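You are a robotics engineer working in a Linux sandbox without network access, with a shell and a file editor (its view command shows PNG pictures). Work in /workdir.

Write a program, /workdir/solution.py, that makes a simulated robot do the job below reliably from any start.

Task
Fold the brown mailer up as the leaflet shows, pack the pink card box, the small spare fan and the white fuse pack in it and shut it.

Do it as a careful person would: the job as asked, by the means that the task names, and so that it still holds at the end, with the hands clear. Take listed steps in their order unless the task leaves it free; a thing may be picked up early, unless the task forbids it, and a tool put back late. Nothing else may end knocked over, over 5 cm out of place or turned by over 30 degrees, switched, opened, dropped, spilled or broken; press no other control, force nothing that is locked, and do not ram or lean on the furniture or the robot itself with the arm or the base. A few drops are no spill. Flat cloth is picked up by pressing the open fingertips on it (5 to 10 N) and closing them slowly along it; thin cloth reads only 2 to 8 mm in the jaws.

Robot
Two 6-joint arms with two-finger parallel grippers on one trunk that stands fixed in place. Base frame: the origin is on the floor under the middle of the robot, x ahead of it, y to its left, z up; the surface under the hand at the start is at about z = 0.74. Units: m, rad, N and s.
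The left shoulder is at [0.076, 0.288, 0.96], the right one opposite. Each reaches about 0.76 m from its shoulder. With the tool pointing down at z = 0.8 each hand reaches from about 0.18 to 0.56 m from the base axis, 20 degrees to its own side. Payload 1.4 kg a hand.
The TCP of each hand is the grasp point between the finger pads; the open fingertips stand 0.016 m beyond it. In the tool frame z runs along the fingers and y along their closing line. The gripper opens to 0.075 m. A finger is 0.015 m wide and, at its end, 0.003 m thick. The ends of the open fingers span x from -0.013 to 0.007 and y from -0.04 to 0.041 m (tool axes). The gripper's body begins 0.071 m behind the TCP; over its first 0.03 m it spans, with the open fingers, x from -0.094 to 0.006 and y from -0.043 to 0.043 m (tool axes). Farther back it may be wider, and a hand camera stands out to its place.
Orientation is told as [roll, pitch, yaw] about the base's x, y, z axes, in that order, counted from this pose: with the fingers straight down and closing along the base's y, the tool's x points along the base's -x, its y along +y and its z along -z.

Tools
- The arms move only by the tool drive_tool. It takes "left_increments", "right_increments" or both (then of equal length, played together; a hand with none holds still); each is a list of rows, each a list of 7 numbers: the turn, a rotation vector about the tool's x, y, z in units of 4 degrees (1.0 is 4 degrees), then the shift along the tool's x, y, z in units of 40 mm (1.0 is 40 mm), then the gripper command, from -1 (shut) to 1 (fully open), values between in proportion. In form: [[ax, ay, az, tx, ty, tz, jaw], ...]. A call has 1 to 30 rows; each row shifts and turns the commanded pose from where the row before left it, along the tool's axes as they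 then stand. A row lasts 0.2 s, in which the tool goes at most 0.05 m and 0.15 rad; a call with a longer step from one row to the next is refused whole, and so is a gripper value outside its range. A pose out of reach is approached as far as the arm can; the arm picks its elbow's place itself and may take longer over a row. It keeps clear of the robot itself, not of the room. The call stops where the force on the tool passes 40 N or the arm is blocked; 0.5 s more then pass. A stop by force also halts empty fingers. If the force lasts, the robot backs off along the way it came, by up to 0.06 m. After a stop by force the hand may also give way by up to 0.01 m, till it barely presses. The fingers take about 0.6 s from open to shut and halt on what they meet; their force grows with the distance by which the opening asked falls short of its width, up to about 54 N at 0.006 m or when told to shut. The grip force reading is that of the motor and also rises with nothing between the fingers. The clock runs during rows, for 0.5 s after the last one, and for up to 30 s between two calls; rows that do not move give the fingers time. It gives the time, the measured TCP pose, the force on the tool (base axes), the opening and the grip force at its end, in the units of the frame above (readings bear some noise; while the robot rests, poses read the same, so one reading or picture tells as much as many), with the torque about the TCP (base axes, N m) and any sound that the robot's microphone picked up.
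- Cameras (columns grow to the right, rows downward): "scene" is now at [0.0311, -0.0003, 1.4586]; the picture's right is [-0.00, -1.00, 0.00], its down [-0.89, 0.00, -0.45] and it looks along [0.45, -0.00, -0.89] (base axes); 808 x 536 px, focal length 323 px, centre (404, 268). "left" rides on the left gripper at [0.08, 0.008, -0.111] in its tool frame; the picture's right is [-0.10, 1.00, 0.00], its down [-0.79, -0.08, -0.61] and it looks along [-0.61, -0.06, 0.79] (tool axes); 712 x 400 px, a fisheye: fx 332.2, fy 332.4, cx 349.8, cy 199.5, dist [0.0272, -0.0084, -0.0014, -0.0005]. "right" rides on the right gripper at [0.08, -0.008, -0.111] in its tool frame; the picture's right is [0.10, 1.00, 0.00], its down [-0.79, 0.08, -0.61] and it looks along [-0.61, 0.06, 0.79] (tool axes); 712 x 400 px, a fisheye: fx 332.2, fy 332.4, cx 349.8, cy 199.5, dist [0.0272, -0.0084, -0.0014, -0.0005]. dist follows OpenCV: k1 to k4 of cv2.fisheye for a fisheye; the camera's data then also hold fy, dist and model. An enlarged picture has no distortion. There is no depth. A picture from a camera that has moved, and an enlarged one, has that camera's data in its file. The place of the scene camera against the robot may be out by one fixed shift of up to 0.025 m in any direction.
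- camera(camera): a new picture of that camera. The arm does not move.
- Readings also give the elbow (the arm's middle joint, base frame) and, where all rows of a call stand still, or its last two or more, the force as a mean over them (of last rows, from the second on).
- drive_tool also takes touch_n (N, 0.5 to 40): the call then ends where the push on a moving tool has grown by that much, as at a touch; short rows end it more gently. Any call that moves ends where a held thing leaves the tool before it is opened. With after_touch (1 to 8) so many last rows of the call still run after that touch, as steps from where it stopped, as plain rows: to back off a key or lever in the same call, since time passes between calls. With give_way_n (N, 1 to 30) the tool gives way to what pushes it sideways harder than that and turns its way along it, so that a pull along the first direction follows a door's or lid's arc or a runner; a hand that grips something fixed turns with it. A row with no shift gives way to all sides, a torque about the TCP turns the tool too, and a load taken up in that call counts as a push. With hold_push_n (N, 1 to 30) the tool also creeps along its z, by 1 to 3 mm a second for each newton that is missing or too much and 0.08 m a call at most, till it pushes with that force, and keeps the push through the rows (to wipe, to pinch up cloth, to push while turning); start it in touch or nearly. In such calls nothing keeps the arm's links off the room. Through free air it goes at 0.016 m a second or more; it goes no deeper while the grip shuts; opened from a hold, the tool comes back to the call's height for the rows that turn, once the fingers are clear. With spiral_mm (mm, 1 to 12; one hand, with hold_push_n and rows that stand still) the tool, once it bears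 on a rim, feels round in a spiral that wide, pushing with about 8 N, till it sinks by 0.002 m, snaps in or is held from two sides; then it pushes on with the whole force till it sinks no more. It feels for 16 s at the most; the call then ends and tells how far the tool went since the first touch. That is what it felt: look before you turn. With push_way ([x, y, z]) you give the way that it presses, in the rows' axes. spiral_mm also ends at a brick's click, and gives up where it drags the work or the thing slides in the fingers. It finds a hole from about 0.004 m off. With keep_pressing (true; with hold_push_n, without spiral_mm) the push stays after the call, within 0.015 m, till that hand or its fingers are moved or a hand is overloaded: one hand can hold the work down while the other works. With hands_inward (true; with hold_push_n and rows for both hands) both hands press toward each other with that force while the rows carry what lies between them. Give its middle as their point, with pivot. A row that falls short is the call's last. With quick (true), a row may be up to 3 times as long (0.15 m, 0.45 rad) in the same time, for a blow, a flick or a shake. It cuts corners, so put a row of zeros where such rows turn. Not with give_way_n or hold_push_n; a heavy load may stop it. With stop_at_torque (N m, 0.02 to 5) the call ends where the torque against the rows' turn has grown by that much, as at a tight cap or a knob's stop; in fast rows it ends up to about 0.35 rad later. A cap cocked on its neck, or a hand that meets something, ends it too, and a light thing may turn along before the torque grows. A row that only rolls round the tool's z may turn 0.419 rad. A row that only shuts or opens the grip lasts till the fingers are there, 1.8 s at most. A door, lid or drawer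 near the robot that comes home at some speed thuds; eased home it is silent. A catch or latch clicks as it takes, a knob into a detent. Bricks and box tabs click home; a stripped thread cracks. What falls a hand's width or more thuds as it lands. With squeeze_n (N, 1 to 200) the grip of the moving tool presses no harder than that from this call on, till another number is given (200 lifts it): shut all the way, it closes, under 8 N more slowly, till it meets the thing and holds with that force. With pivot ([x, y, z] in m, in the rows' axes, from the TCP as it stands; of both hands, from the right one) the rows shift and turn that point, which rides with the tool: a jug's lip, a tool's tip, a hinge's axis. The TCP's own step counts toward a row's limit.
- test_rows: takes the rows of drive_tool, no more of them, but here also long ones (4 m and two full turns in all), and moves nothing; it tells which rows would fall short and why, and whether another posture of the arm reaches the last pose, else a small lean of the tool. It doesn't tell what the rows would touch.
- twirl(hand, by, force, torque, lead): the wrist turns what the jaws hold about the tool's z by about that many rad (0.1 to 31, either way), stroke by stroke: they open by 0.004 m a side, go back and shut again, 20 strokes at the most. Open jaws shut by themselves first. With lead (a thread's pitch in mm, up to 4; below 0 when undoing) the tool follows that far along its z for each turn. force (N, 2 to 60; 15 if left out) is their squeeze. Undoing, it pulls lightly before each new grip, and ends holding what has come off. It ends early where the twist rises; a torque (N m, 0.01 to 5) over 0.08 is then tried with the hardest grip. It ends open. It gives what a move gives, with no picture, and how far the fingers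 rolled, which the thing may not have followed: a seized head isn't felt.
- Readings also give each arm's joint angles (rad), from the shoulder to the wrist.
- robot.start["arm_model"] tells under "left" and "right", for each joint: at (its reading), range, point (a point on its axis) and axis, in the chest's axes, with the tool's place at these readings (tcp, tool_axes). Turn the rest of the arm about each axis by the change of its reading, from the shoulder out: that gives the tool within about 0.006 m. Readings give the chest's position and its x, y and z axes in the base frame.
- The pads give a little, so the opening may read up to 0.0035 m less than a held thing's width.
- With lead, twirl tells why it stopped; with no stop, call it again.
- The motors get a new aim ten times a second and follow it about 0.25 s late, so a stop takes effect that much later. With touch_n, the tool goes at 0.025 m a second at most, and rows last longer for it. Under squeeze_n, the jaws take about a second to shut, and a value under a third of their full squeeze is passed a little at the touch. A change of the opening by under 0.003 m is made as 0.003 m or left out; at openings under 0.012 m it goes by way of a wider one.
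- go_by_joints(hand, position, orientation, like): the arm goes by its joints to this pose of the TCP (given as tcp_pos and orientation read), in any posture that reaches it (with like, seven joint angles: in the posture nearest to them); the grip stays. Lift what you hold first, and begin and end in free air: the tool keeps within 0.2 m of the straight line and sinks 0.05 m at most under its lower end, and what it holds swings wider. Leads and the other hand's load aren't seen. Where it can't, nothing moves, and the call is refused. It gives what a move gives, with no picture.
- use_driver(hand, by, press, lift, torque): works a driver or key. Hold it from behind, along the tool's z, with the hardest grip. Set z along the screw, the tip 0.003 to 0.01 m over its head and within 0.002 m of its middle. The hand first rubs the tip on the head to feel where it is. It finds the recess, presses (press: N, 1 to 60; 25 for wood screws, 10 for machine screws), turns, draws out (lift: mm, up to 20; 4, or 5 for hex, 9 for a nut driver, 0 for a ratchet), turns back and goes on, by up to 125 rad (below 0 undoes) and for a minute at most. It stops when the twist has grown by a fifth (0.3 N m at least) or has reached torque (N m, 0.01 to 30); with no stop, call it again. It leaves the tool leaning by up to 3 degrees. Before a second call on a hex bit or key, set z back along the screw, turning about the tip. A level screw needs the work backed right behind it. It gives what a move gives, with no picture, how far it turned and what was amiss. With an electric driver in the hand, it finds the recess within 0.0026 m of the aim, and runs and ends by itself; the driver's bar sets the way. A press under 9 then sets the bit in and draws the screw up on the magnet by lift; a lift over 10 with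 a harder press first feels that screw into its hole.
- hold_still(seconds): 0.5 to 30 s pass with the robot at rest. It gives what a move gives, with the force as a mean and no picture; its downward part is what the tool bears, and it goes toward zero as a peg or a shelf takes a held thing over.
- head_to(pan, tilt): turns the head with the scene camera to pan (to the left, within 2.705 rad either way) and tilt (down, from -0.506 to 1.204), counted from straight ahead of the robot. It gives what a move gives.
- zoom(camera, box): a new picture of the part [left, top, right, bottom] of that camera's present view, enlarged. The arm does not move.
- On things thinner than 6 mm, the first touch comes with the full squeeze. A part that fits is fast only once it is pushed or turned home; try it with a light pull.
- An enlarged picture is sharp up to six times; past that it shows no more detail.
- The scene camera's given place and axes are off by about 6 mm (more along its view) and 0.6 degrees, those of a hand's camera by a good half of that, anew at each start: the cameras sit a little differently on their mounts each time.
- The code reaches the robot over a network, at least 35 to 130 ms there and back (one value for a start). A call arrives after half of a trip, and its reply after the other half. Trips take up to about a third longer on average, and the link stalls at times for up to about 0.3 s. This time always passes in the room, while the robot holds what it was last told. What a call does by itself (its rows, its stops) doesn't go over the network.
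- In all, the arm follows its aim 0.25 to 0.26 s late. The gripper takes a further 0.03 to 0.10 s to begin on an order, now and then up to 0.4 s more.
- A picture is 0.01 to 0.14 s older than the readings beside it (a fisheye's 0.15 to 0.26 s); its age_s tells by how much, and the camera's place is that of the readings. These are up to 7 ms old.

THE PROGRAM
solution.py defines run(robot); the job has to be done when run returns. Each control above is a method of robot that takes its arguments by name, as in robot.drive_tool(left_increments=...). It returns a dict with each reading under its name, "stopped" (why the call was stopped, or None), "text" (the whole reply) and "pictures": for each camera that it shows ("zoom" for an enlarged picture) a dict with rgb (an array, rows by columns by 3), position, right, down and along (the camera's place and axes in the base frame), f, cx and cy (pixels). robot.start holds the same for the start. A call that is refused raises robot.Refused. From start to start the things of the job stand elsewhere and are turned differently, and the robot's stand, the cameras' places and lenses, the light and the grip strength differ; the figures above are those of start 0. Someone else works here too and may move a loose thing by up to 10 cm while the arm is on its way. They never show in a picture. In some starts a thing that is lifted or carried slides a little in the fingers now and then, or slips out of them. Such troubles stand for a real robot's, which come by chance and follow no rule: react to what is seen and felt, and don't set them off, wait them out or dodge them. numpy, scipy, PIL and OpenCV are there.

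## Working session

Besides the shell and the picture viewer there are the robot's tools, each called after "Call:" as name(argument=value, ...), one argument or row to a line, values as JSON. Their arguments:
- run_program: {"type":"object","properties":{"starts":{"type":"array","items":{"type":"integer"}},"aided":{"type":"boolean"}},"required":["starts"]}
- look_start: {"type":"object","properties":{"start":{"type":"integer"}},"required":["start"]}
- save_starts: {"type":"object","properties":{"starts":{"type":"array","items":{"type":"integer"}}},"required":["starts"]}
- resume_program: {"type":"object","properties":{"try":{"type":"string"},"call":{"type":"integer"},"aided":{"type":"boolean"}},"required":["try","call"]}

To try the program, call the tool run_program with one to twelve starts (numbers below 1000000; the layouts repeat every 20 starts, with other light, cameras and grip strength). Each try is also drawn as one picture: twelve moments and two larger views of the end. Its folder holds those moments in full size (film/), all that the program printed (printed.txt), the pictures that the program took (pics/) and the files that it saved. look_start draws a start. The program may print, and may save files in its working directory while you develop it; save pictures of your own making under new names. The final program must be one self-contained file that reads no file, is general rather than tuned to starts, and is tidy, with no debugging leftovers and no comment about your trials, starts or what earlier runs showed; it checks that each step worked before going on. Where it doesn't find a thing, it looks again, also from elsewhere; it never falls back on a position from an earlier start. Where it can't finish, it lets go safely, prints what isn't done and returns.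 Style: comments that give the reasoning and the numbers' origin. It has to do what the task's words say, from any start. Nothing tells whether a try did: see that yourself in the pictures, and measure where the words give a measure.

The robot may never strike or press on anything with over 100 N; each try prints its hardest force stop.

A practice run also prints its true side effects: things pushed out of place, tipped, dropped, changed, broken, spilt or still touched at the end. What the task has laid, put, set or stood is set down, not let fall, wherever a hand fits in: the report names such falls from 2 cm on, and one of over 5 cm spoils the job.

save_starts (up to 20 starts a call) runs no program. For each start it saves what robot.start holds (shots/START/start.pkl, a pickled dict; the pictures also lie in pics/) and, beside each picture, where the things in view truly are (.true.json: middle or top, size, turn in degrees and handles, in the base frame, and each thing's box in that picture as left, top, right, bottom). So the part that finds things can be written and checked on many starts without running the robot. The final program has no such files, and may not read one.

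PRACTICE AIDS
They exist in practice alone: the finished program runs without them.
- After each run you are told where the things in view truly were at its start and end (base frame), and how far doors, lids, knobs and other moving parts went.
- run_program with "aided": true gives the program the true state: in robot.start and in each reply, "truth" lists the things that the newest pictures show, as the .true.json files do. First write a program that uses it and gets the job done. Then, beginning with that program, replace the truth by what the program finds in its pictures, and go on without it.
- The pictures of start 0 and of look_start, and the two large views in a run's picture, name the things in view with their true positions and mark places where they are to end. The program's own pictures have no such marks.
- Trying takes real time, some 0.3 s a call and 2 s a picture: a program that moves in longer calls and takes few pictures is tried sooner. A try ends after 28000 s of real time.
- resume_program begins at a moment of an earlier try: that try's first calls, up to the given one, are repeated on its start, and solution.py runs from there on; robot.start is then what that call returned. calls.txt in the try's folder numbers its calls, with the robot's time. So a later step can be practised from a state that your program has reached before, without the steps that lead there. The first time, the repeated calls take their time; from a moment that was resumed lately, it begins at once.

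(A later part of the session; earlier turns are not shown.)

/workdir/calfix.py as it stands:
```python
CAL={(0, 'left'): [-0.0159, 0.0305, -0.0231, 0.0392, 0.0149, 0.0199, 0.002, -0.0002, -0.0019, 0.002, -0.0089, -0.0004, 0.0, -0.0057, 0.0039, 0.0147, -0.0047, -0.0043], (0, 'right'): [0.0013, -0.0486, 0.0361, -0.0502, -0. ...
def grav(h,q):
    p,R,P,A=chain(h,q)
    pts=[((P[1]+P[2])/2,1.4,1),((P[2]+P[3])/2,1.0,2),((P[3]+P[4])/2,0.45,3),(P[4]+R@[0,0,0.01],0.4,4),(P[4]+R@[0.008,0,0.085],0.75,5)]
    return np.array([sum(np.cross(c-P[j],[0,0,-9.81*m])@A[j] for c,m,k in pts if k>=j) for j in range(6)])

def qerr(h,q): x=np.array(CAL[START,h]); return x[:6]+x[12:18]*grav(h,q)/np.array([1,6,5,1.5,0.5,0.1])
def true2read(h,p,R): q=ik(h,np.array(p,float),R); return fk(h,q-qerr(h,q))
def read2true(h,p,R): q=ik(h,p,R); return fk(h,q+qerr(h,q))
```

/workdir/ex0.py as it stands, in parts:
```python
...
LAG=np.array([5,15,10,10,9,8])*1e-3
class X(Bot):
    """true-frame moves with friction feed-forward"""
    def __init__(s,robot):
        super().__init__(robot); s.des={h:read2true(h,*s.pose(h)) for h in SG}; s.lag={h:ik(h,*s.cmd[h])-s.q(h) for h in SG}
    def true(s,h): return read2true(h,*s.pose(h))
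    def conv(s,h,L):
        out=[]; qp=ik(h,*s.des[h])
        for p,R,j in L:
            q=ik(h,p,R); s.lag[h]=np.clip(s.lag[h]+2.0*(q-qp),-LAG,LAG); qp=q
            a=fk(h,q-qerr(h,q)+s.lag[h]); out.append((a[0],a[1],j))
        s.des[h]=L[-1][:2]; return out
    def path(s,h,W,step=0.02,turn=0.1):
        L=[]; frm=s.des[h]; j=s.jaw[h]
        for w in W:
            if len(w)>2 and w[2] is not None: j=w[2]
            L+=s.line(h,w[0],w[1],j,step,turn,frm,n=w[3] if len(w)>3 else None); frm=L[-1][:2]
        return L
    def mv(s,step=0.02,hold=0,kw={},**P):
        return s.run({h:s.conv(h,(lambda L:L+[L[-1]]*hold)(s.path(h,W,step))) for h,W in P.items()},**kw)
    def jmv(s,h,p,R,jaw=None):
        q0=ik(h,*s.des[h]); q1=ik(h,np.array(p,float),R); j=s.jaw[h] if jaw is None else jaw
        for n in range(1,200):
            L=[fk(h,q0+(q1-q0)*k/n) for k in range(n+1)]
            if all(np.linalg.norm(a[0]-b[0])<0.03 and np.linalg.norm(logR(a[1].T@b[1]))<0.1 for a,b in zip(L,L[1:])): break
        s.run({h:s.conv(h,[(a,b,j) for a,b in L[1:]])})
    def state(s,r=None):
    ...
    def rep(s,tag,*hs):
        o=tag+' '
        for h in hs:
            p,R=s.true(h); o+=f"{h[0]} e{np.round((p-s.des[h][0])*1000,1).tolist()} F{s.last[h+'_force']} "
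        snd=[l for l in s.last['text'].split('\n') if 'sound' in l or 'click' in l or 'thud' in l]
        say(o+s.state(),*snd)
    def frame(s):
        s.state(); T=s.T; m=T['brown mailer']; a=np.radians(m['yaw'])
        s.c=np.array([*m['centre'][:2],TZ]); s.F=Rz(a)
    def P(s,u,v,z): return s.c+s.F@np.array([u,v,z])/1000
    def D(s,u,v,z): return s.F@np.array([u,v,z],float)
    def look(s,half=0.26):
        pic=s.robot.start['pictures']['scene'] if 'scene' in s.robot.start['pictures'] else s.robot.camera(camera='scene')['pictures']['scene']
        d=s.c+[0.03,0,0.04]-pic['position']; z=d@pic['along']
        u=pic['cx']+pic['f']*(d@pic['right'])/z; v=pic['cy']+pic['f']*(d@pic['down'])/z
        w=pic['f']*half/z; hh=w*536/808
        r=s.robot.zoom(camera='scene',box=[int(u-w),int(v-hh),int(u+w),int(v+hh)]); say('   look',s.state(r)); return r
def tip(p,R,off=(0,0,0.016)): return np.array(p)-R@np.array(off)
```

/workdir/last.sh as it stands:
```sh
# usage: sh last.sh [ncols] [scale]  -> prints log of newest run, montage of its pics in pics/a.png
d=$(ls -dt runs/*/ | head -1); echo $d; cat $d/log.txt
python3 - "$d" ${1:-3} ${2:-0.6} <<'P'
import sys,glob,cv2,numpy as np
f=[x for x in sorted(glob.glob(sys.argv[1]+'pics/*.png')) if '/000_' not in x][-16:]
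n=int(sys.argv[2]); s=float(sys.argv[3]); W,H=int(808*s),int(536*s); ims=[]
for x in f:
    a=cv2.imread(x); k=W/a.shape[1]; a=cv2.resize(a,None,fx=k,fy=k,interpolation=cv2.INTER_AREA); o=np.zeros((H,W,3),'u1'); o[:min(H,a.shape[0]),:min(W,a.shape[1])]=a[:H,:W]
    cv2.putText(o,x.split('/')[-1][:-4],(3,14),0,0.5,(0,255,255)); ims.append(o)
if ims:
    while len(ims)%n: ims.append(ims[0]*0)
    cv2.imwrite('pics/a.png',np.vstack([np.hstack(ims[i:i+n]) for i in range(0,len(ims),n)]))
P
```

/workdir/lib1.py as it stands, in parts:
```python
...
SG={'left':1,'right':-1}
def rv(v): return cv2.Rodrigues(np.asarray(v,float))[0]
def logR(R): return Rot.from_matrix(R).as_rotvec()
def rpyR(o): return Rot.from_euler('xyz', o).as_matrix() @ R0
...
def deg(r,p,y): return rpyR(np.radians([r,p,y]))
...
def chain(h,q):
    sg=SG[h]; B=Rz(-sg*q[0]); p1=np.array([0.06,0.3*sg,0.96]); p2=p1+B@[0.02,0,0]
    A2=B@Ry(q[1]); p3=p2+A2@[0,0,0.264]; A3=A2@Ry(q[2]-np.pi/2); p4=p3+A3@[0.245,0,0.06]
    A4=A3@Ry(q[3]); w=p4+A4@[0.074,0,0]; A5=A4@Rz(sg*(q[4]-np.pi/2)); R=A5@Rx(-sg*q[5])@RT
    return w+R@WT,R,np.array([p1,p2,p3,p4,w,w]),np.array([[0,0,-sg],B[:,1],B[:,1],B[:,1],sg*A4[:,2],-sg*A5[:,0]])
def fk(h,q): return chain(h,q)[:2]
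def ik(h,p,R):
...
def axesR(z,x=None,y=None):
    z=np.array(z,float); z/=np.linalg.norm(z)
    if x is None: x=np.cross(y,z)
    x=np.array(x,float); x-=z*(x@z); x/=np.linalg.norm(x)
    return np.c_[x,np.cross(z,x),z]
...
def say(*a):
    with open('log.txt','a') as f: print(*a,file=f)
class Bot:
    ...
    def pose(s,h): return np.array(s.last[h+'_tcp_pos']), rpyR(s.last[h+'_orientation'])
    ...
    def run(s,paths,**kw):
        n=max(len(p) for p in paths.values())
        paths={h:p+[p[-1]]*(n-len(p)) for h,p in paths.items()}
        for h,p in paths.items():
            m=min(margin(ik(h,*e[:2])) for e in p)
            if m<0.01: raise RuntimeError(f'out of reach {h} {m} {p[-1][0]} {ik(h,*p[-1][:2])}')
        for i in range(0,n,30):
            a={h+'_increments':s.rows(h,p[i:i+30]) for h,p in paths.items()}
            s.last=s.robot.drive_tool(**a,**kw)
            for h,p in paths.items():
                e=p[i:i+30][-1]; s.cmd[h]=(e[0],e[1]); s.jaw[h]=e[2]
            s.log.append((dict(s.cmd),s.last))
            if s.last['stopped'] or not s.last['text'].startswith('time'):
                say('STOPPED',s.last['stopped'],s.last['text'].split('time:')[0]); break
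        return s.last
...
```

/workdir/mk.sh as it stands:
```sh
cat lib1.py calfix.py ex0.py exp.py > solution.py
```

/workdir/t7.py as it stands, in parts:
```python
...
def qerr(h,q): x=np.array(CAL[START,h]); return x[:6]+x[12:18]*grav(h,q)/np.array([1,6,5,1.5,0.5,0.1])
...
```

```bash
cd /workdir; cat > exp.py <<'E'
START=7
def run(robot):
    b=X(robot); b.frame()
    for h,sg in SG.items(): b.jmv(h,[0.25,sg*0.42,0.95],deg(0,0,0))
    b.look(); b.frame()
    RL=axesR(b.D(0.7,0.2,-1),y=b.D(-1,0,0))
    b.mv(left=[(tip(b.P(-50,25,60),RL),RL,-1)])
    b.mv(left=[(tip(b.P(-50,25,-22),RL),RL)],step=0.01); b.rep('hold','left')
    n0=len(b.log)
    for du,dv,z in ((0,0,-35),(10,0,-35),(-10,0,-35),(0,10,-35),(0,-10,-35),(0,0,-10),(-10,0,-22),(-10,-10,-22),(-8,-8,-25)):
        b.mv(left=[(tip(b.P(-50+du,25+dv,z),RL),RL)],step=0.01,hold=3); b.rep(f'hold {du,dv,z}','left')
    pickle.dump(b.log[n0:],open('log.pkl','wb'))
    a=np.radians(8); RR=axesR(b.D(0,np.sin(a),-np.cos(a)),x=b.D(1,0,0)); off=(0,0.039*np.sign(RR[:,1]@b.D(0,-1,0)),0.016)
    def to(v,z,step=0.005,u=35): b.mv(right=[(tip(b.P(u,v,z),RR,off),RR,1)],step=step)
    def rp(tag):
        p,R=b.true('right'); t=(p+R@off-b.c)@b.F*1000; b.rep(f'{tag} tip{np.round(t,1)}','right')
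    to(-125,50,0.03)
    for v,z in ((-122,8),(-122,1),(-116,1),(-102,1),(-102,4),(-102,8),(-101,12),(-99,18),(-94,28),(-85,35)):
        to(v,z,0.002); rp(f'{v},{z}')
    robot.camera(camera='right')
    for v,z in ((-75,35),(-57,35),(-40,35),(-25,30),(-15,20)):
        to(v,z); rp(f'push {v}')
        if v==-25: b.look()
        to(-100,35,0.01); rp('released')
    for i in range(3):
        b.last=robot.hold_still(seconds=10); rp('wait')
    b.look()
E
sh mk.sh
```

```text
(no output)
```

Call:
run_program(
  starts=[7],
  aided=true,
)

```text
start 7: the program ran to its end; ended at 103 s after 41 calls; force stops 0; side effects: spares box is still touched; picture: runs/011_start7/film.png
truly, at the start (base frame, m): brown mailer middle [0.471, -0.017, 0.741], turned -84.0 degrees; pink card box middle [0.396, -0.326, 0.748], turned 34.0 degrees; brown mailer inside top [0.475, -0.017, 0.743], turned -84.0 degrees; small spare fan middle [0.555, 0.193, 0.748], turned 56.0 degrees; white fuse pack middle [0.508, -0.331, 0.748], turned 91.0 degrees; brown mailer right front ear middle [0.401, -0.132, 0.741], turned to -0.0 degrees (shut 90.0, open 0.0); brown mailer right inner wall middle [0.49, -0.205, 0.741], turned to -0.0 degrees (shut 90.0, open 0.0); brown mailer right wall top middle [0.487, -0.171, 0.741], turned to -0.0 degrees (shut 90.0, open 0.0); brown mailer right outer wall middle [0.483, -0.136, 0.741], turned to -0.0 degrees (shut 90.0, open 0.0); brown mailer front wall middle [0.389, -0.026, 0.741], turned to 0.0 degrees (shut 90.0, open 0.0); brown mailer right back ear middle [0.563, -0.116, 0.741], turned to 0.0 degrees (shut 90.0, open 0.0); brown mailer left inner wall middle [0.451, 0.171, 0.741], turned to -0.0 degrees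 (shut 90.0, open 0.0); brown mailer left front ear middle [0.379, 0.082, 0.741], turned to -0.0 degrees (shut 90.0, open 0.0); brown mailer back wall middle [0.554, -0.008, 0.741], turned to -0.0 degrees (shut 90.0, open 0.0); brown mailer left wall top middle [0.455, 0.137, 0.741], turned to -0.0 degrees (shut 90.0, open 0.0); brown mailer right lid wing middle [0.645, -0.1, 0.741], turned to 0.0 degrees (shut 90.0, open 0.0)
truly, at the end (base frame, m): brown mailer middle [0.473, -0.018, 0.741], turned -84.0 degrees; pink card box middle [0.396, -0.326, 0.748], turned 34.0 degrees; brown mailer inside top [0.477, -0.018, 0.743], turned -84.0 degrees; small spare fan middle [0.555, 0.193, 0.748], turned 56.0 degrees; white fuse pack middle [0.508, -0.331, 0.748], turned 91.0 degrees; brown mailer front wall middle [0.39, -0.027, 0.742], turned to 1.1 degrees (shut 90.0, open 0.0); brown mailer left outer wall middle [0.46, 0.101, 0.742], turned to 0.0 degrees (shut 90.0, open 0.0); brown mailer left back ear middle [0.542, 0.097, 0.742], turned to 0.0 degrees (shut 90.0, open 0.0); brown mailer back wall middle [0.555, -0.01, 0.741], turned to 0.0 degrees (shut 90.0, open 0.0); brown mailer right front ear middle [0.403, -0.134, 0.742], turned to -0.0 degrees (shut 90.0, open 0.0); brown mailer left wall top middle [0.456, 0.136, 0.742], turned to -0.0 degrees (shut 90.0, open 0.0); brown mailer left front ear middle [0.38, 0.08, 0.742], turned to 0.0 degrees (shut 90.0, open 0.0); brown mailer right outer wall middle [0.485, -0.138, 0.742], turned to 0.0 degrees (shut 90.0, open 0.0); brown mailer left inner wall middle [0.452, 0.169, 0.742], turned to -0.0 degrees (shut 90.0, open 0.0); brown mailer left lid wing middle [0.625, 0.099, 0.741], turned to 0.0 degrees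 (shut 90.0, open 0.0); brown mailer right wall top middle [0.489, -0.172, 0.742], turned to -0.0 degrees (shut 90.0, open 0.0)
truly, parts that move: brown mailer right front ear turns from 90 (shut) to 0 (open) degrees: -0 at the start, -0 to -0 on the way, -0 at the end; brown mailer right inner wall turns from 90 (shut) to 0 (open) degrees: -0 at the start, -0 to -0 on the way, -0 at the end; brown mailer right wall top turns from 90 (shut) to 0 (open) degrees: -0 at the start, -0 to -0 on the way, -0 at the end; brown mailer right outer wall turns from 90 (shut) to 0 (open) degrees: -0 at the start, -0 to 0.1 on the way, 0 at the end; brown mailer front wall turns from 90 (shut) to 0 (open) degrees: 0 at the start, 0 to 1.6 on the way, 1.1 at the end; brown mailer right back ear turns from 90 (shut) to 0 (open) degrees: 0 at the start, 0 to 0 on the way, 0 at the end; brown mailer left inner wall turns from 90 (shut) to 0 (open) degrees: -0 at the start, -0 to -0 on the way, -0 at the end; brown mailer left front ear turns from 90 (shut) to 0 (open) degrees: -0 at the start, -0 to -0 on the way, 0 at the end
```

```bash
cd /workdir; sh last.sh 2 0.6; cat > t8.py <<'E'
from lib1 import *
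import glob
log=pickle.load(open(sorted(glob.glob('runs/*/log.pkl'))[-1],'rb')); h='left'
for c,r in log:
    q=ik(h,np.array(r[h+'_tcp_pos']),rpyR(r[h+'_orientation'])); p,R,P,A=chain(h,q)
    J=np.vstack([np.cross(A,p-P).T,A.T]); e=ik(h,*c[h])-q
    print(np.round(e*1000),np.round(-J.T@np.r_[r[h+'_force'],r[h+'_ft_torque']],2))
E
python3 t8.py
```

```text
runs/011_start7/
   look 
hold l e[-2.5, -2.1, 22.5] F[-5.4, 5.8, 11.7] 
hold (0, 0, -35) l e[-1.1, -3.1, 34.0] F[-6.9, 9.4, 14.6] 
hold (10, 0, -35) l e[-0.4, 3.1, 34.1] F[-5.3, 9.2, 14.4] 
hold (-10, 0, -35) l e[3.0, -13.5, 34.8] F[-0.3, 0.9, 8.3] 
hold (0, 10, -35) l e[-8.3, -6.7, 33.8] F[-8.1, 6.7, 14.2] 
hold (0, -10, -35) l e[10.5, -5.4, 35.0] F[0.8, 5.7, 10.3] 
hold (0, 0, -10) l e[2.4, -3.4, 12.7] F[-2.3, 0.4, 1.4] 
hold (-10, 0, -22) l e[4.3, -10.5, 22.1] F[-0.9, -0.2, 7.3] 
hold (-10, -10, -22) l e[12.6, -12.0, 23.3] F[3.9, -0.3, 3.8] 
hold (-8, -8, -25) l e[10.4, -10.7, 25.2] F[-4.6, 4.2, 7.7] 
-122,8 tip[  37.1 -123.7    7.8] r e[-1.5, -2.1, -0.2] F[-1.2, -0.3, 1.4] 
-122,1 tip[  38.1 -124.2    0.8] r e[-1.9, -3.1, -0.3] F[-1.1, -0.2, 3.3] 
-116,1 tip[  39.7 -119.4    1.8] r e[-2.8, -4.7, 0.6] F[-3.7, -2.5, 1.5] 
-102,1 tip[  37.9 -113.7    1.1] r e[-10.8, -3.8, -1.0] F[-5.1, -1.2, 2.0] M[0.472, -0.017, 0.741],-84.0,0 
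-102,4 tip[  38.3 -113.5    2.5] r e[-10.5, -4.0, -2.8] F[-4.1, -1.2, -0.7] fw=1
-102,8 tip[  38.6 -112.9    3.9] r e[-9.8, -4.3, -5.5] F[-0.3, 0.2, -3.6] M[0.472, -0.018, 0.741],-84.0,0 fw=2
-101,12 tip[  35.8 -108.7    9. ] r e[-7.1, -1.3, -4.0] F[-2.4, -1.8, -1.1] fw=1
-99,18 tip[  33.7 -101.8   15.5] r e[-2.7, 0.9, -2.9] F[0.3, 0.4, -2.0] fw=1
-94,28 tip[ 32.5 -96.7  25. ] r e[-2.8, 2.1, -3.3] F[-0.9, 0.5, -2.0] fw=1
-85,35 tip[ 34.4 -86.8  34.7] r e[-1.8, 0.4, -0.4] F[-2.9, -2.9, -0.2] fw=1
push -75 tip[ 33.9 -75.7  35.1] r e[-0.9, 0.9, 0.3] F[-3.6, -3.2, 0.2] fw=1
released tip[  35.6 -102.6   33.7] r e[-2.4, -0.8, -1.6] F[2.7, 1.0, -0.9] fw=1
push -57 tip[ 34.5 -57.1  35.6] r e[-0.2, 0.5, 0.7] F[-3.6, -2.6, 0.9] fw=1
released tip[  36.9 -102.1   33. ] r e[-1.7, -1.9, -2.4] F[3.9, 3.1, -1.5] fw=1
push -40 tip[ 34.9 -40.1  35.3] r e[-0.1, 0.1, 0.4] F[-6.6, -3.8, -0.1] fw=1
released tip[  36.5 -102.9   33.3] r e[-2.6, -1.6, -2.0] F[3.1, 3.3, -1.0] fw=1
push -25 tip[ 35.7 -25.5  30. ] r e[-0.4, -0.8, 0.0] F[0.6, 1.0, -0.1] fw=1
   look fw=1
released tip[  36.6 -102.3   32.1] r e[-2.1, -1.6, -3.1] F[3.9, 3.2, -0.8] fw=1
push -15 tip[ 37.3 -14.7  20.7] r e[0.3, -2.2, 1.0] F[-2.6, -1.5, 0.5] fw=1
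released tip[  37.4 -101.9   33.5] r e[-1.6, -2.3, -1.7] F[3.8, 2.8, -1.6] fw=1
wait tip[  37.1 -102.4   33.7] r e[-2.1, -2.0, -1.5] F[1.9, 2.7, -1.2] fw=1
wait tip[  36.8 -102.8   34. ] r e[-2.6, -1.8, -1.1] F[2.5, 1.6, -0.9] fw=1
wait tip[  36.6 -103.    34.3] r e[-2.8, -1.6, -0.8] F[2.2, 2.1, -0.2] M[0.473, -0.018, 0.741],-84.0,0 fw=1
   look fw=1
[ 23.  78.  -5. -72.  75.  -6.] [ 2.09  4.79  0.17 -1.13  0.97 -0.07]
[ 36.  79.  -9. -75.  96.  -6.] [ 2.41  4.95  0.61 -0.95  0.94 -0.15]
[ -1.  40.  15. -24.  86. -29.] [ 0.31  3.63  1.78  0.28  0.73 -0.32]
[ 15.  76.  -9. -70.  98.  -7.] [ 0.63  4.62  0.05 -1.26  1.4  -0.18]
[ 25.  42.  21. -27.  87.  -8.] [ 2.54  4.48  2.13  0.37  0.34 -0.11]
[  2.   6. -14.  19.  39. -15.] [-0.48  0.24 -0.43 -0.34  0.4  -0.03]
[ -6.  49.  15.  -5.  45. -22.] [-0.25  3.14  1.48  0.2   0.71 -0.34]
[ 7.  9. 35. 10. 55. -8.] [ 0.86  2.49  2.31  0.97  0.1  -0.15]
[  9.  51.  -2.  15.  57. -10.] [ 0.5   2.5  -0.04 -0.54  0.73 -0.04]
```

View /workdir/pics/a.png

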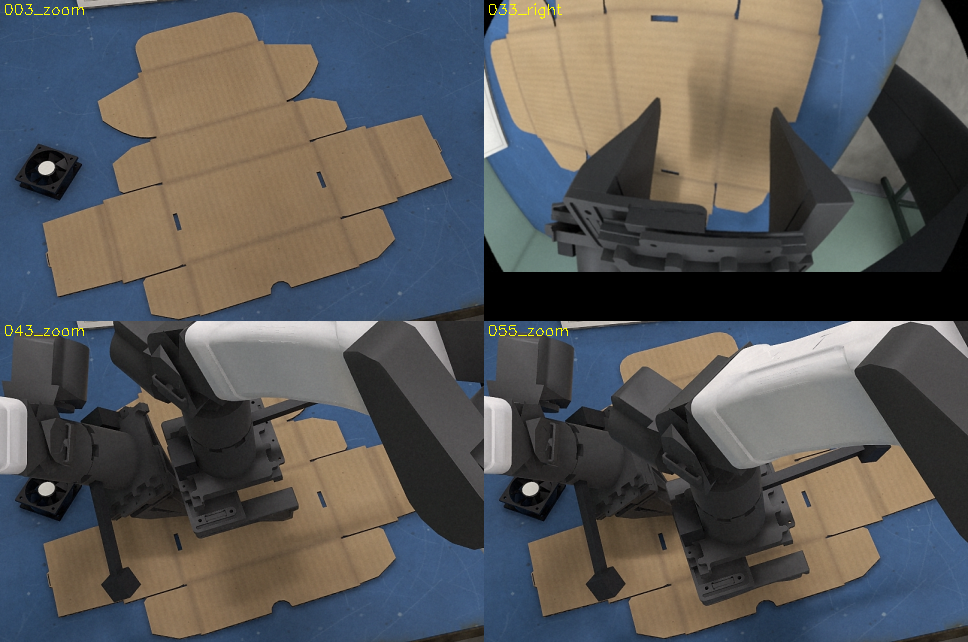

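```bash
cd /workdir
python3 - <<'E'
s=open('ex0.py').read()
s=s.replace("""        for p,R,j in L:
            q=ik(h,p,R); s.lag[h]=np.clip(s.lag[h]+2.0*(q-qp),-LAG,LAG); qp=q
            a=fk(h,q-qerr(h,q)+s.lag[h]); out.append((a[0],a[1],j))
""","""        for p,R,j,F in L:
            q=ik(h,p,R); _,_,P,A=chain(h,q); dq=np.cross(A,p+R@s.off[h]-P)@F/KJ
            s.lag[h]=np.clip(s.lag[h]+2.0*(q+dq-qp),-LAG,LAG); qp=q+dq
            a=fk(h,q-qerr(h,q)+s.lag[h]+dq); out.append((a[0],a[1],j))
        s.F_[h]=L[-1][3]; s.qp[h]=qp
""").replace("out=[]; qp=ik(h,*s.des[h])","out=[]; qp=s.qp[h]")
s=s.replace("class X(Bot)","KJ=np.array([80,80,80,10,10,10.])\nclass X(Bot)")
s=s.replace("for h in SG}\n    def true","for h in SG}\n        s.F_={h:np.zeros(3) for h in SG}; s.off={h:np.array([0,0,0.016]) for h in SG}; s.qp={h:ik(h,*s.des[h]) for h in SG}\n    def true")
a=s.index("    def path("); b=s.index("    def mv(")
s=s[:a]+'''    def path(s,h,W,step=0.02,turn=0.09):
        """W: list of dict(p=tip place,R,jaw,F,n)"""
        L=[]; p0,Ra=s.des[h]; j=s.jaw[h]; F0=s.F_[h]; off=s.off[h]; p0=p0+Ra@off
        for w in W:
            j=w.get('jaw',j); p=w.get('p',p0); R=w.get('R',Ra); F=np.array(w.get('F',F0),float); a=logR(Ra.T@R)
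            n=w.get('n') or int(max(1,np.ceil(np.linalg.norm(p-p0)/w.get('step',step)),np.ceil(np.linalg.norm(a)/turn),np.ceil(np.linalg.norm(F-F0)/2.5)))
            for k in range(1,n+1):
                Rk=Ra@rv(a*k/n); L.append((p0+(p-p0)*k/n-Rk@off,Rk,j,F0+(F-F0)*k/n))
            p0,Ra,F0=p,R,F
        return L
    def tipuv(s,h):
        p,R=s.true(h); return np.round((p+R@s.off[h]-s.c)@s.F*1000,1)
'''+s[b:]
s=s.replace("[(a,b,j) for a,b in L[1:]]","[(a,b,j,np.zeros(3)) for a,b in L[1:]]")
s=s.replace("""p,R=s.true(h); o+=f"{h[0]} e{np.round((p-s.des[h][0])*1000,1).tolist()} F{s.last[h+'_force']} \"""","""o+=f"{h[0]}{s.tipuv(h).tolist()} F{np.round(-np.array(s.last[h+'_force'])@s.F).astype(int).tolist()} \"""")
open('ex0.py','w').write(s)
E
cat > exp.py <<'E'
START=7
def run(robot):
    b=X(robot); b.frame(); P,D=b.P,b.D
    for h,sg in SG.items(): b.jmv(h,[0.25,sg*0.42,0.95],deg(0,0,0))
    b.look(); b.frame()
    RL=axesR(D(0.5,0.2,-1),y=D(-1,0,0))
    b.mv(left=[dict(p=P(-40,25,60),R=RL,jaw=-1),dict(p=P(-40,25,10)),dict(p=P(-40,25,1),step=0.003),dict(F=D(0,0,-20))]); b.rep('hold','left')
    a=np.radians(8); RR=axesR(D(0,np.sin(a),-np.cos(a)),x=D(1,0,0)); b.off['right']=np.array([0,0.039*np.sign(RR[:,1]@D(0,-1,0)),0.016])
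    def to(v,z,F=(0,0,0),step=0.005,u=35): b.mv(right=[dict(p=P(u,v,z),R=RR,jaw=1,F=D(*F))],step=step); b.rep(f'{v},{z},{F}','right')
    to(-125,50,step=0.03); to(-120,8); to(-120,1); to(-114,1,step=0.002); to(-114,1,(0,4,0)); to(-114,1,(0,8,0)); to(-114,1,(0,8,1.5)); to(-114,3,(0,8,2))
    for a in (5,10,15,20,30,40):
        t=np.radians(a); to(round(-51.5-62.5*np.cos(t)),round(1+62.5*np.sin(t)),(0,round(7*np.cos(t)),round(2-7*np.sin(t))),0.003)
    robot.camera(camera='right')
    for v,z in ((-75,35),(-57,35),(-40,35),(-25,30),(-15,20)):
        to(v,z,(0,1,0))
        if v==-25: b.look()
        to(-105,35,step=0.01)
    for i in range(3):
        b.last=robot.hold_still(seconds=10); b.rep('wait')
    b.look()
E
sh mk.sh
```

```text
(no output)
```

Call:
run_program(
  starts=[7],
  aided=true,
)

```text
start 7: the program ran to its end; ended at 90 s after 35 calls; force stops 0; side effects: spares box is still touched; picture: runs/012_start7/film.png
truly, at the start (base frame, m): brown mailer middle [0.471, -0.017, 0.741], turned -84.0 degrees; pink card box middle [0.396, -0.326, 0.748], turned 34.0 degrees; brown mailer inside top [0.475, -0.017, 0.743], turned -84.0 degrees; small spare fan middle [0.555, 0.193, 0.748], turned 56.0 degrees; white fuse pack middle [0.508, -0.331, 0.748], turned 91.0 degrees; brown mailer right front ear middle [0.401, -0.132, 0.741], turned to -0.0 degrees (shut 90.0, open 0.0); brown mailer right inner wall middle [0.49, -0.205, 0.741], turned to -0.0 degrees (shut 90.0, open 0.0); brown mailer right wall top middle [0.487, -0.171, 0.741], turned to -0.0 degrees (shut 90.0, open 0.0); brown mailer right outer wall middle [0.483, -0.136, 0.741], turned to -0.0 degrees (shut 90.0, open 0.0); brown mailer front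 wall middle [0.389, -0.026, 0.741], turned to 0.0 degrees (shut 90.0, open 0.0); brown mailer right back ear middle [0.563, -0.116, 0.741], turned to 0.0 degrees (shut 90.0, open 0.0); brown mailer left inner wall middle [0.451, 0.171, 0.741], turned to -0.0 degrees (shut 90.0, open 0.0); brown mailer left front ear middle [0.379, 0.082, 0.741], turned to -0.0 degrees (shut 90.0, open 0.0); brown mailer back wall middle [0.554, -0.008, 0.741], turned to -0.0 degrees (shut 90.0, open 0.0); brown mailer left wall top middle [0.455, 0.137, 0.741], turned to -0.0 degrees (shut 90.0, open 0.0); brown mailer right lid wing middle [0.645, -0.1, 0.741], turned to 0.0 degrees (shut 90.0, open 0.0)
truly, at the end (base frame, m): brown mailer middle [0.471, -0.017, 0.741], turned -84.0 degrees; pink card box middle [0.396, -0.326, 0.748], turned 34.0 degrees; brown mailer inside top [0.475, -0.017, 0.743], turned -84.0 degrees; small spare fan middle [0.555, 0.193, 0.748], turned 56.0 degrees; white fuse pack middle [0.508, -0.331, 0.748], turned 91.0 degrees; brown mailer front wall middle [0.389, -0.026, 0.742], turned to 0.0 degrees (shut 90.0, open 0.0); brown mailer left outer wall middle [0.459, 0.102, 0.742], turned to 0.1 degrees (shut 90.0, open 0.0); brown mailer back wall middle [0.554, -0.008, 0.741], turned to 0.0 degrees (shut 90.0, open 0.0); brown mailer left back ear middle [0.541, 0.098, 0.742], turned to 0.0 degrees (shut 90.0, open 0.0); brown mailer right front ear middle [0.402, -0.133, 0.742], turned to -0.0 degrees (shut 90.0, open 0.0); brown mailer left wall top middle [0.455, 0.137, 0.742], turned to -0.0 degrees (shut 90.0, open 0.0); brown mailer left front ear middle [0.379, 0.081, 0.742], turned to 0.0 degrees (shut 90.0, open 0.0); brown mailer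 right outer wall middle [0.484, -0.136, 0.741], turned to 0.0 degrees (shut 90.0, open 0.0); brown mailer left inner wall middle [0.451, 0.171, 0.742], turned to -0.0 degrees (shut 90.0, open 0.0); brown mailer lid middle [0.635, 0.0, 0.742], turned to -0.0 degrees (shut 90.0, open 0.0); brown mailer left lid wing middle [0.624, 0.1, 0.742], turned to 0.0 degrees (shut 90.0, open 0.0)
truly, parts that move: brown mailer right front ear turns from 90 (shut) to 0 (open) degrees: -0 at the start, -0 to -0 on the way, -0 at the end; brown mailer right inner wall turns from 90 (shut) to 0 (open) degrees: -0 at the start, -0 to -0 on the way, -0 at the end; brown mailer right wall top turns from 90 (shut) to 0 (open) degrees: -0 at the start, -0 to -0 on the way, -0 at the end; brown mailer right outer wall turns from 90 (shut) to 0 (open) degrees: -0 at the start, -0 to -0 on the way, 0 at the end; brown mailer front wall turns from 90 (shut) to 0 (open) degrees: 0 at the start, 0 to 12 on the way, 0 at the end; brown mailer right back ear turns from 90 (shut) to 0 (open) degrees: 0 at the start, 0 to 0 on the way, 0 at the end; brown mailer left inner wall turns from 90 (shut) to 0 (open) degrees: -0 at the start, -0 to -0 on the way, -0 at the end; brown mailer left front ear turns from 90 (shut) to 0 (open) degrees: -0 at the start, -0 to -0 on the way, 0 at the end
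```

```bash
cd /workdir; sh last.sh 2 0.6
```

```text
runs/012_start7/
   look 
hold l[-43.4, 18.0, -3.7] F[1, -1, -22] 
-125,50,(0, 0, 0) r[34.7, -125.9, 48.9] F[-3, 3, 0] 
-120,8,(0, 0, 0) r[36.3, -121.3, 6.7] F[0, -1, -1] 
-120,1,(0, 0, 0) r[36.8, -121.2, 1.1] F[1, 1, -4] 
-114,1,(0, 0, 0) r[38.0, -116.2, 1.2] F[-1, 3, -1] 
-114,1,(0, 4, 0) r[37.7, -112.7, 1.3] F[-3, 9, 0] 
-114,1,(0, 8, 0) r[37.8, -111.4, 1.7] F[-4, 11, 0] 
-114,1,(0, 8, 1.5) r[37.9, -111.2, 2.3] F[0, 8, 3] 
-114,3,(0, 8, 2) r[37.9, -111.2, 3.3] F[0, 8, 2] fw=1
-114,6,(0, 7, 1) r[37.6, -111.6, 4.9] F[2, 2, 3] fw=3
-113,12,(0, 7, 1) r[37.9, -111.3, 9.0] F[0, 6, 3] fw=6
-112,17,(0, 7, 0) r[37.9, -111.0, 9.6] F[0, 7, 3] fw=7
-110,22,(0, 7, 0) r[38.1, -110.2, 14.9] F[-1, 8, 3] fw=12
-106,32,(0, 6, -1) r[28.9, -73.3, 33.6] F[0, 2, 1] 
-99,41,(0, 5, -2) r[28.4, -66.0, 39.3] F[0, 2, -1] 
-75,35,(0, 1, 0) r[34.2, -67.6, 35.6] F[-3, 3, -1] 
-105,35,(0, 0, 0) r[35.0, -105.5, 32.7] F[2, -6, 2] 
-57,35,(0, 1, 0) r[32.0, -49.6, 36.6] F[-1, 3, 0] 
-105,35,(0, 0, 0) r[34.9, -108.2, 32.9] F[-2, 0, 0] 
-40,35,(0, 1, 0) r[34.6, -33.7, 38.5] F[-6, 8, -1] 
-105,35,(0, 0, 0) r[35.2, -107.0, 32.1] F[4, -6, 0] 
-25,30,(0, 1, 0) r[33.8, -30.3, 40.6] F[-3, 6, -3] 
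   look 
-105,35,(0, 0, 0) r[35.6, -114.7, 32.6] F[0, -1, 0] 
-15,20,(0, 1, 0) r[39.9, -72.2, 44.5] F[-5, 16, -10] 
-105,35,(0, 0, 0) r[34.3, -130.0, 35.0] F[0, -1, 0] 
wait 
wait 
wait 
   look 
```

View /workdir/pics/a.png

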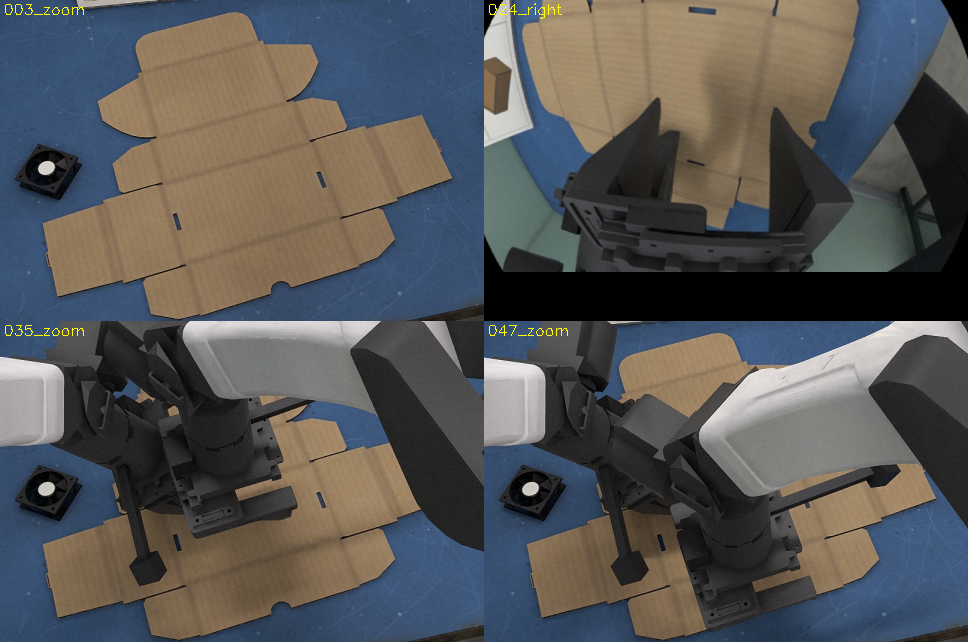

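```bash
cd /workdir
python3 - <<'E'
s=open('lib1.py').read()
s=s.replace("""            if s.last['stopped'] or not s.last['text'].startswith('time'):
                say('STOPPED',s.last['stopped'],s.last['text'].split('time:')[0]); break""","""            odd=[l for l in s.last['text'].split('\\n') if not l.startswith(('time:','left_','right_','chest ','head pan','left joints allow','right joints allow'))]
            if odd: say('NOTE',*odd)
            if s.last['stopped']:
                say('STOPPED',s.last['stopped']); break""")
open('lib1.py','w').write(s)
E
cat > exp.py <<'E'
START=0
def run(robot):
    b=X(robot); b.frame(); P,D=b.P,b.D
    for h,sg in SG.items(): b.jmv(h,[0.25,sg*0.42,0.95],deg(0,0,0))
    b.look(); b.frame()
    RL=axesR(D(0.6,0.1,-1),y=D(-1,0,0))
    b.mv(left=[dict(p=P(-40,25,60),R=RL,jaw=-1),dict(p=P(-40,25,10)),dict(p=P(-40,25,1),step=0.003),dict(F=D(0,0,-4)),dict(p=P(-40,55,1),step=0.004)]); b.rep('slide','left')
    b.mv(left=[dict(F=D(0,0,0)),dict(p=P(-40,55,20))]); b.frame()
    b.mv(left=[dict(p=P(-60,30,10)),dict(p=P(-60,30,1),step=0.003),dict(F=D(0,0,-15))]); b.rep('hold','left')
    a=np.radians(20); RR=axesR(D(-0.15,np.sin(a),-np.cos(a)),x=D(1,0,0)); b.off['right']=np.array([0,0.039*np.sign(RR[:,1]@D(0,-1,0)),0.016])
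    def to(v,z,F=(0,0,0),step=0.005,u=60): b.mv(right=[dict(p=P(u,v,z),R=RR,jaw=1,F=D(*F))],step=step); b.rep(f'{v},{z},{F}','right')
    to(-122,50,step=0.03); to(-122,-10); to(-111,-10,(0,4,0),step=0.002)
    for a in (5,10,15,20,30,40,50):
        t=np.radians(a); to(round(-48-62.5*np.cos(t)),round(-10+62.5*np.sin(t)),(0,round(4*np.cos(t)),round(2-3*np.sin(t))),0.003)
    robot.camera(camera='right')
    for v,z in ((-75,35),(-57,35),(-40,35),(-25,30),(-15,20)):
        to(v,z,(0,1,0))
        if v==-25: b.look()
        to(-105,25,step=0.01)
    for i in range(3):
        b.last=robot.hold_still(seconds=10); b.rep('wait')
    b.look()
E
sh mk.sh
```

```text
(no output)
```

Call:
run_program(
  starts=[0],
  aided=true,
)

```text
start 0: the program ran to its end; ended at 91 s after 33 calls; force stops 0; side effects: spares box is still touched; picture: runs/013_start0/film.png
truly, at the start (base frame, m): brown mailer middle [0.323, -0.016, 0.741], turned -94.0 degrees; pink card box middle [0.43, -0.286, 0.748], turned 121.0 degrees; brown mailer inside top [0.327, -0.016, 0.743], turned -94.0 degrees; small spare fan middle [0.427, 0.31, 0.748], turned -158.0 degrees; white fuse pack middle [0.508, -0.228, 0.748], turned 112.0 degrees; brown mailer right inner wall middle [0.311, -0.204, 0.741], turned to -0.0 degrees (shut 90.0, open 0.0); brown mailer left outer wall middle [0.331, 0.104, 0.741], turned to -0.0 degrees (shut 90.0, open 0.0); brown mailer right wall top middle [0.313, -0.171, 0.741], turned to -0.0 degrees (shut 90.0, open 0.0); brown mailer left wall top middle [0.333, 0.138, 0.741], turned to -0.0 degrees (shut 90.0, open 0.0); brown mailer left front ear middle [0.249, 0.096, 0.741], turned to -0.0 degrees (shut 90.0, open 0.0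); brown mailer left back ear middle [0.412, 0.086, 0.741], turned to 0.0 degrees (shut 90.0, open 0.0); brown mailer right outer wall middle [0.316, -0.136, 0.741], turned to -0.0 degrees (shut 90.0, open 0.0); brown mailer left inner wall middle [0.335, 0.172, 0.741], turned to -0.0 degrees (shut 90.0, open 0.0); brown mailer right back ear middle [0.398, -0.129, 0.741], turned to 0.0 degrees (shut 90.0, open 0.0); brown mailer front wall middle [0.241, -0.011, 0.741], turned to -0.0 degrees (shut 90.0, open 0.0); brown mailer back wall middle [0.406, -0.021, 0.741], turned to -0.0 degrees (shut 90.0, open 0.0)
truly, at the end (base frame, m): brown mailer middle [0.325, -0.016, 0.741], turned -94.0 degrees; pink card box middle [0.43, -0.286, 0.748], turned 121.0 degrees; brown mailer inside top [0.329, -0.017, 0.743], turned -94.0 degrees; small spare fan middle [0.427, 0.31, 0.748], turned -158.0 degrees; white fuse pack middle [0.508, -0.228, 0.748], turned 112.0 degrees; brown mailer left outer wall middle [0.333, 0.103, 0.742], turned to 0.0 degrees (shut 90.0, open 0.0); brown mailer left back ear middle [0.414, 0.085, 0.742], turned to 0.0 degrees (shut 90.0, open 0.0); brown mailer back wall middle [0.408, -0.022, 0.741], turned to 0.0 degrees (shut 90.0, open 0.0); brown mailer left wall top middle [0.335, 0.138, 0.742], turned to -0.0 degrees (shut 90.0, open 0.0); brown mailer left front ear middle [0.251, 0.096, 0.742], turned to 0.0 degrees (shut 90.0, open 0.0); brown mailer left inner wall middle [0.338, 0.172, 0.742], turned to -0.0 degrees (shut 90.0, open 0.0); brown mailer front wall middle [0.243, -0.011, 0.742], turned to 0.0 degrees (shut 90.0, open 0.0); brown mailer right front ear middle [0.236, -0.118, 0.742], turned to 0.0 degrees (shut 90.0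, open 0.0); brown mailer left lid wing middle [0.496, 0.072, 0.742], turned to 0.0 degrees (shut 90.0, open 0.0); brown mailer right outer wall middle [0.317, -0.136, 0.742], turned to 0.0 degrees (shut 90.0, open 0.0); brown mailer lid middle [0.489, -0.027, 0.742], turned to -0.0 degrees (shut 90.0, open 0.0)
truly, parts that move: brown mailer right inner wall turns from 90 (shut) to 0 (open) degrees: -0 at the start, -0 to -0 on the way, -0 at the end; brown mailer left outer wall turns from 90 (shut) to 0 (open) degrees: -0 at the start, -0 to -0 on the way, 0 at the end; brown mailer right wall top turns from 90 (shut) to 0 (open) degrees: -0 at the start, -0 to -0 on the way, -0 at the end; brown mailer left wall top turns from 90 (shut) to 0 (open) degrees: -0 at the start, -0 to -0 on the way, -0 at the end; brown mailer left front ear turns from 90 (shut) to 0 (open) degrees: -0 at the start, -0 to -0 on the way, 0 at the end; brown mailer left back ear turns from 90 (shut) to 0 (open) degrees: 0 at the start, 0 to 0 on the way, 0 at the end; brown mailer right outer wall turns from 90 (shut) to 0 (open) degrees: -0 at the start, -0 to -0 on the way, 0 at the end; brown mailer left inner wall turns from 90 (shut) to 0 (open) degrees: -0 at the start, -0 to -0 on the way, -0 at the end
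```

```bash
cd /workdir; sh last.sh 2 0.6
```

```text
runs/013_start0/
   look 
slide l[-44.2, 24.2, 0.1] F[2, 6, -6] 
hold l[-62.7, 24.3, -2.0] F[-1, -1, -17] M[0.325, -0.016, 0.741],-94.0,0 
NOTE right hand out of reach, approached as far as the arm can: row 17 (row 17: the arm would meet the robot's body; short by 0.007 m and 0.035 rad)
-122,50,(0, 0, 0) r[86.2, -111.8, 61.5] F[-4, 0, -2] 
NOTE right hand out of reach, approached as far as the arm can: row 1 (row 1: the arm would meet the robot's body; short by 0.009 m and 0.017 rad)
-122,-10,(0, 0, 0) r[86.1, -111.9, 61.4] F[-3, -1, -2] 
-111,-10,(0, 4, 0) r[72.6, -81.4, 66.4] F[-3, 2, 0] 
-110,-5,(0, 4, 2) r[67.9, -75.4, 77.4] F[0, 0, 2] 
-110,1,(0, 4, 1) r[69.4, -75.5, 80.1] F[1, 0, 1] 
-108,6,(0, 4, 1) r[69.8, -73.7, 85.0] F[1, 1, 1] 
-107,11,(0, 4, 1) r[70.6, -72.9, 90.6] F[0, 1, 2] 
-102,21,(0, 3, 1) r[70.8, -73.3, 99.6] F[-1, 0, 3] 
-96,30,(0, 3, 0) r[74.7, -68.3, 106.6] F[-2, 2, 2] 
-88,38,(0, 3, 0) r[75.7, -59.5, 115.7] F[1, 1, 2] 
-75,35,(0, 1, 0) r[81.1, -58.6, 108.4] F[-2, 2, 1] 
-105,25,(0, 0, 0) r[79.9, -96.5, 94.4] F[2, -2, 0] 
-57,35,(0, 1, 0) r[85.7, -43.1, 105.6] F[-2, 2, 1] 
-105,25,(0, 0, 0) r[75.7, -93.5, 99.3] F[2, -2, 0] 
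-40,35,(0, 1, 0) r[85.6, -25.1, 107.0] F[-2, 2, 1] 
-105,25,(0, 0, 0) r[73.3, -93.6, 98.9] F[1, -1, 0] 
-25,30,(0, 1, 0) r[87.5, -10.9, 102.7] F[-1, 2, 0] 
   look 
-105,25,(0, 0, 0) r[75.4, -92.9, 100.5] F[2, -2, 2] 
-15,20,(0, 1, 0) r[86.3, -1.1, 91.7] F[-2, 3, -1] 
-105,25,(0, 0, 0) r[77.1, -94.2, 100.0] F[1, -2, 1] 
wait 
wait 
wait 
   look 
```

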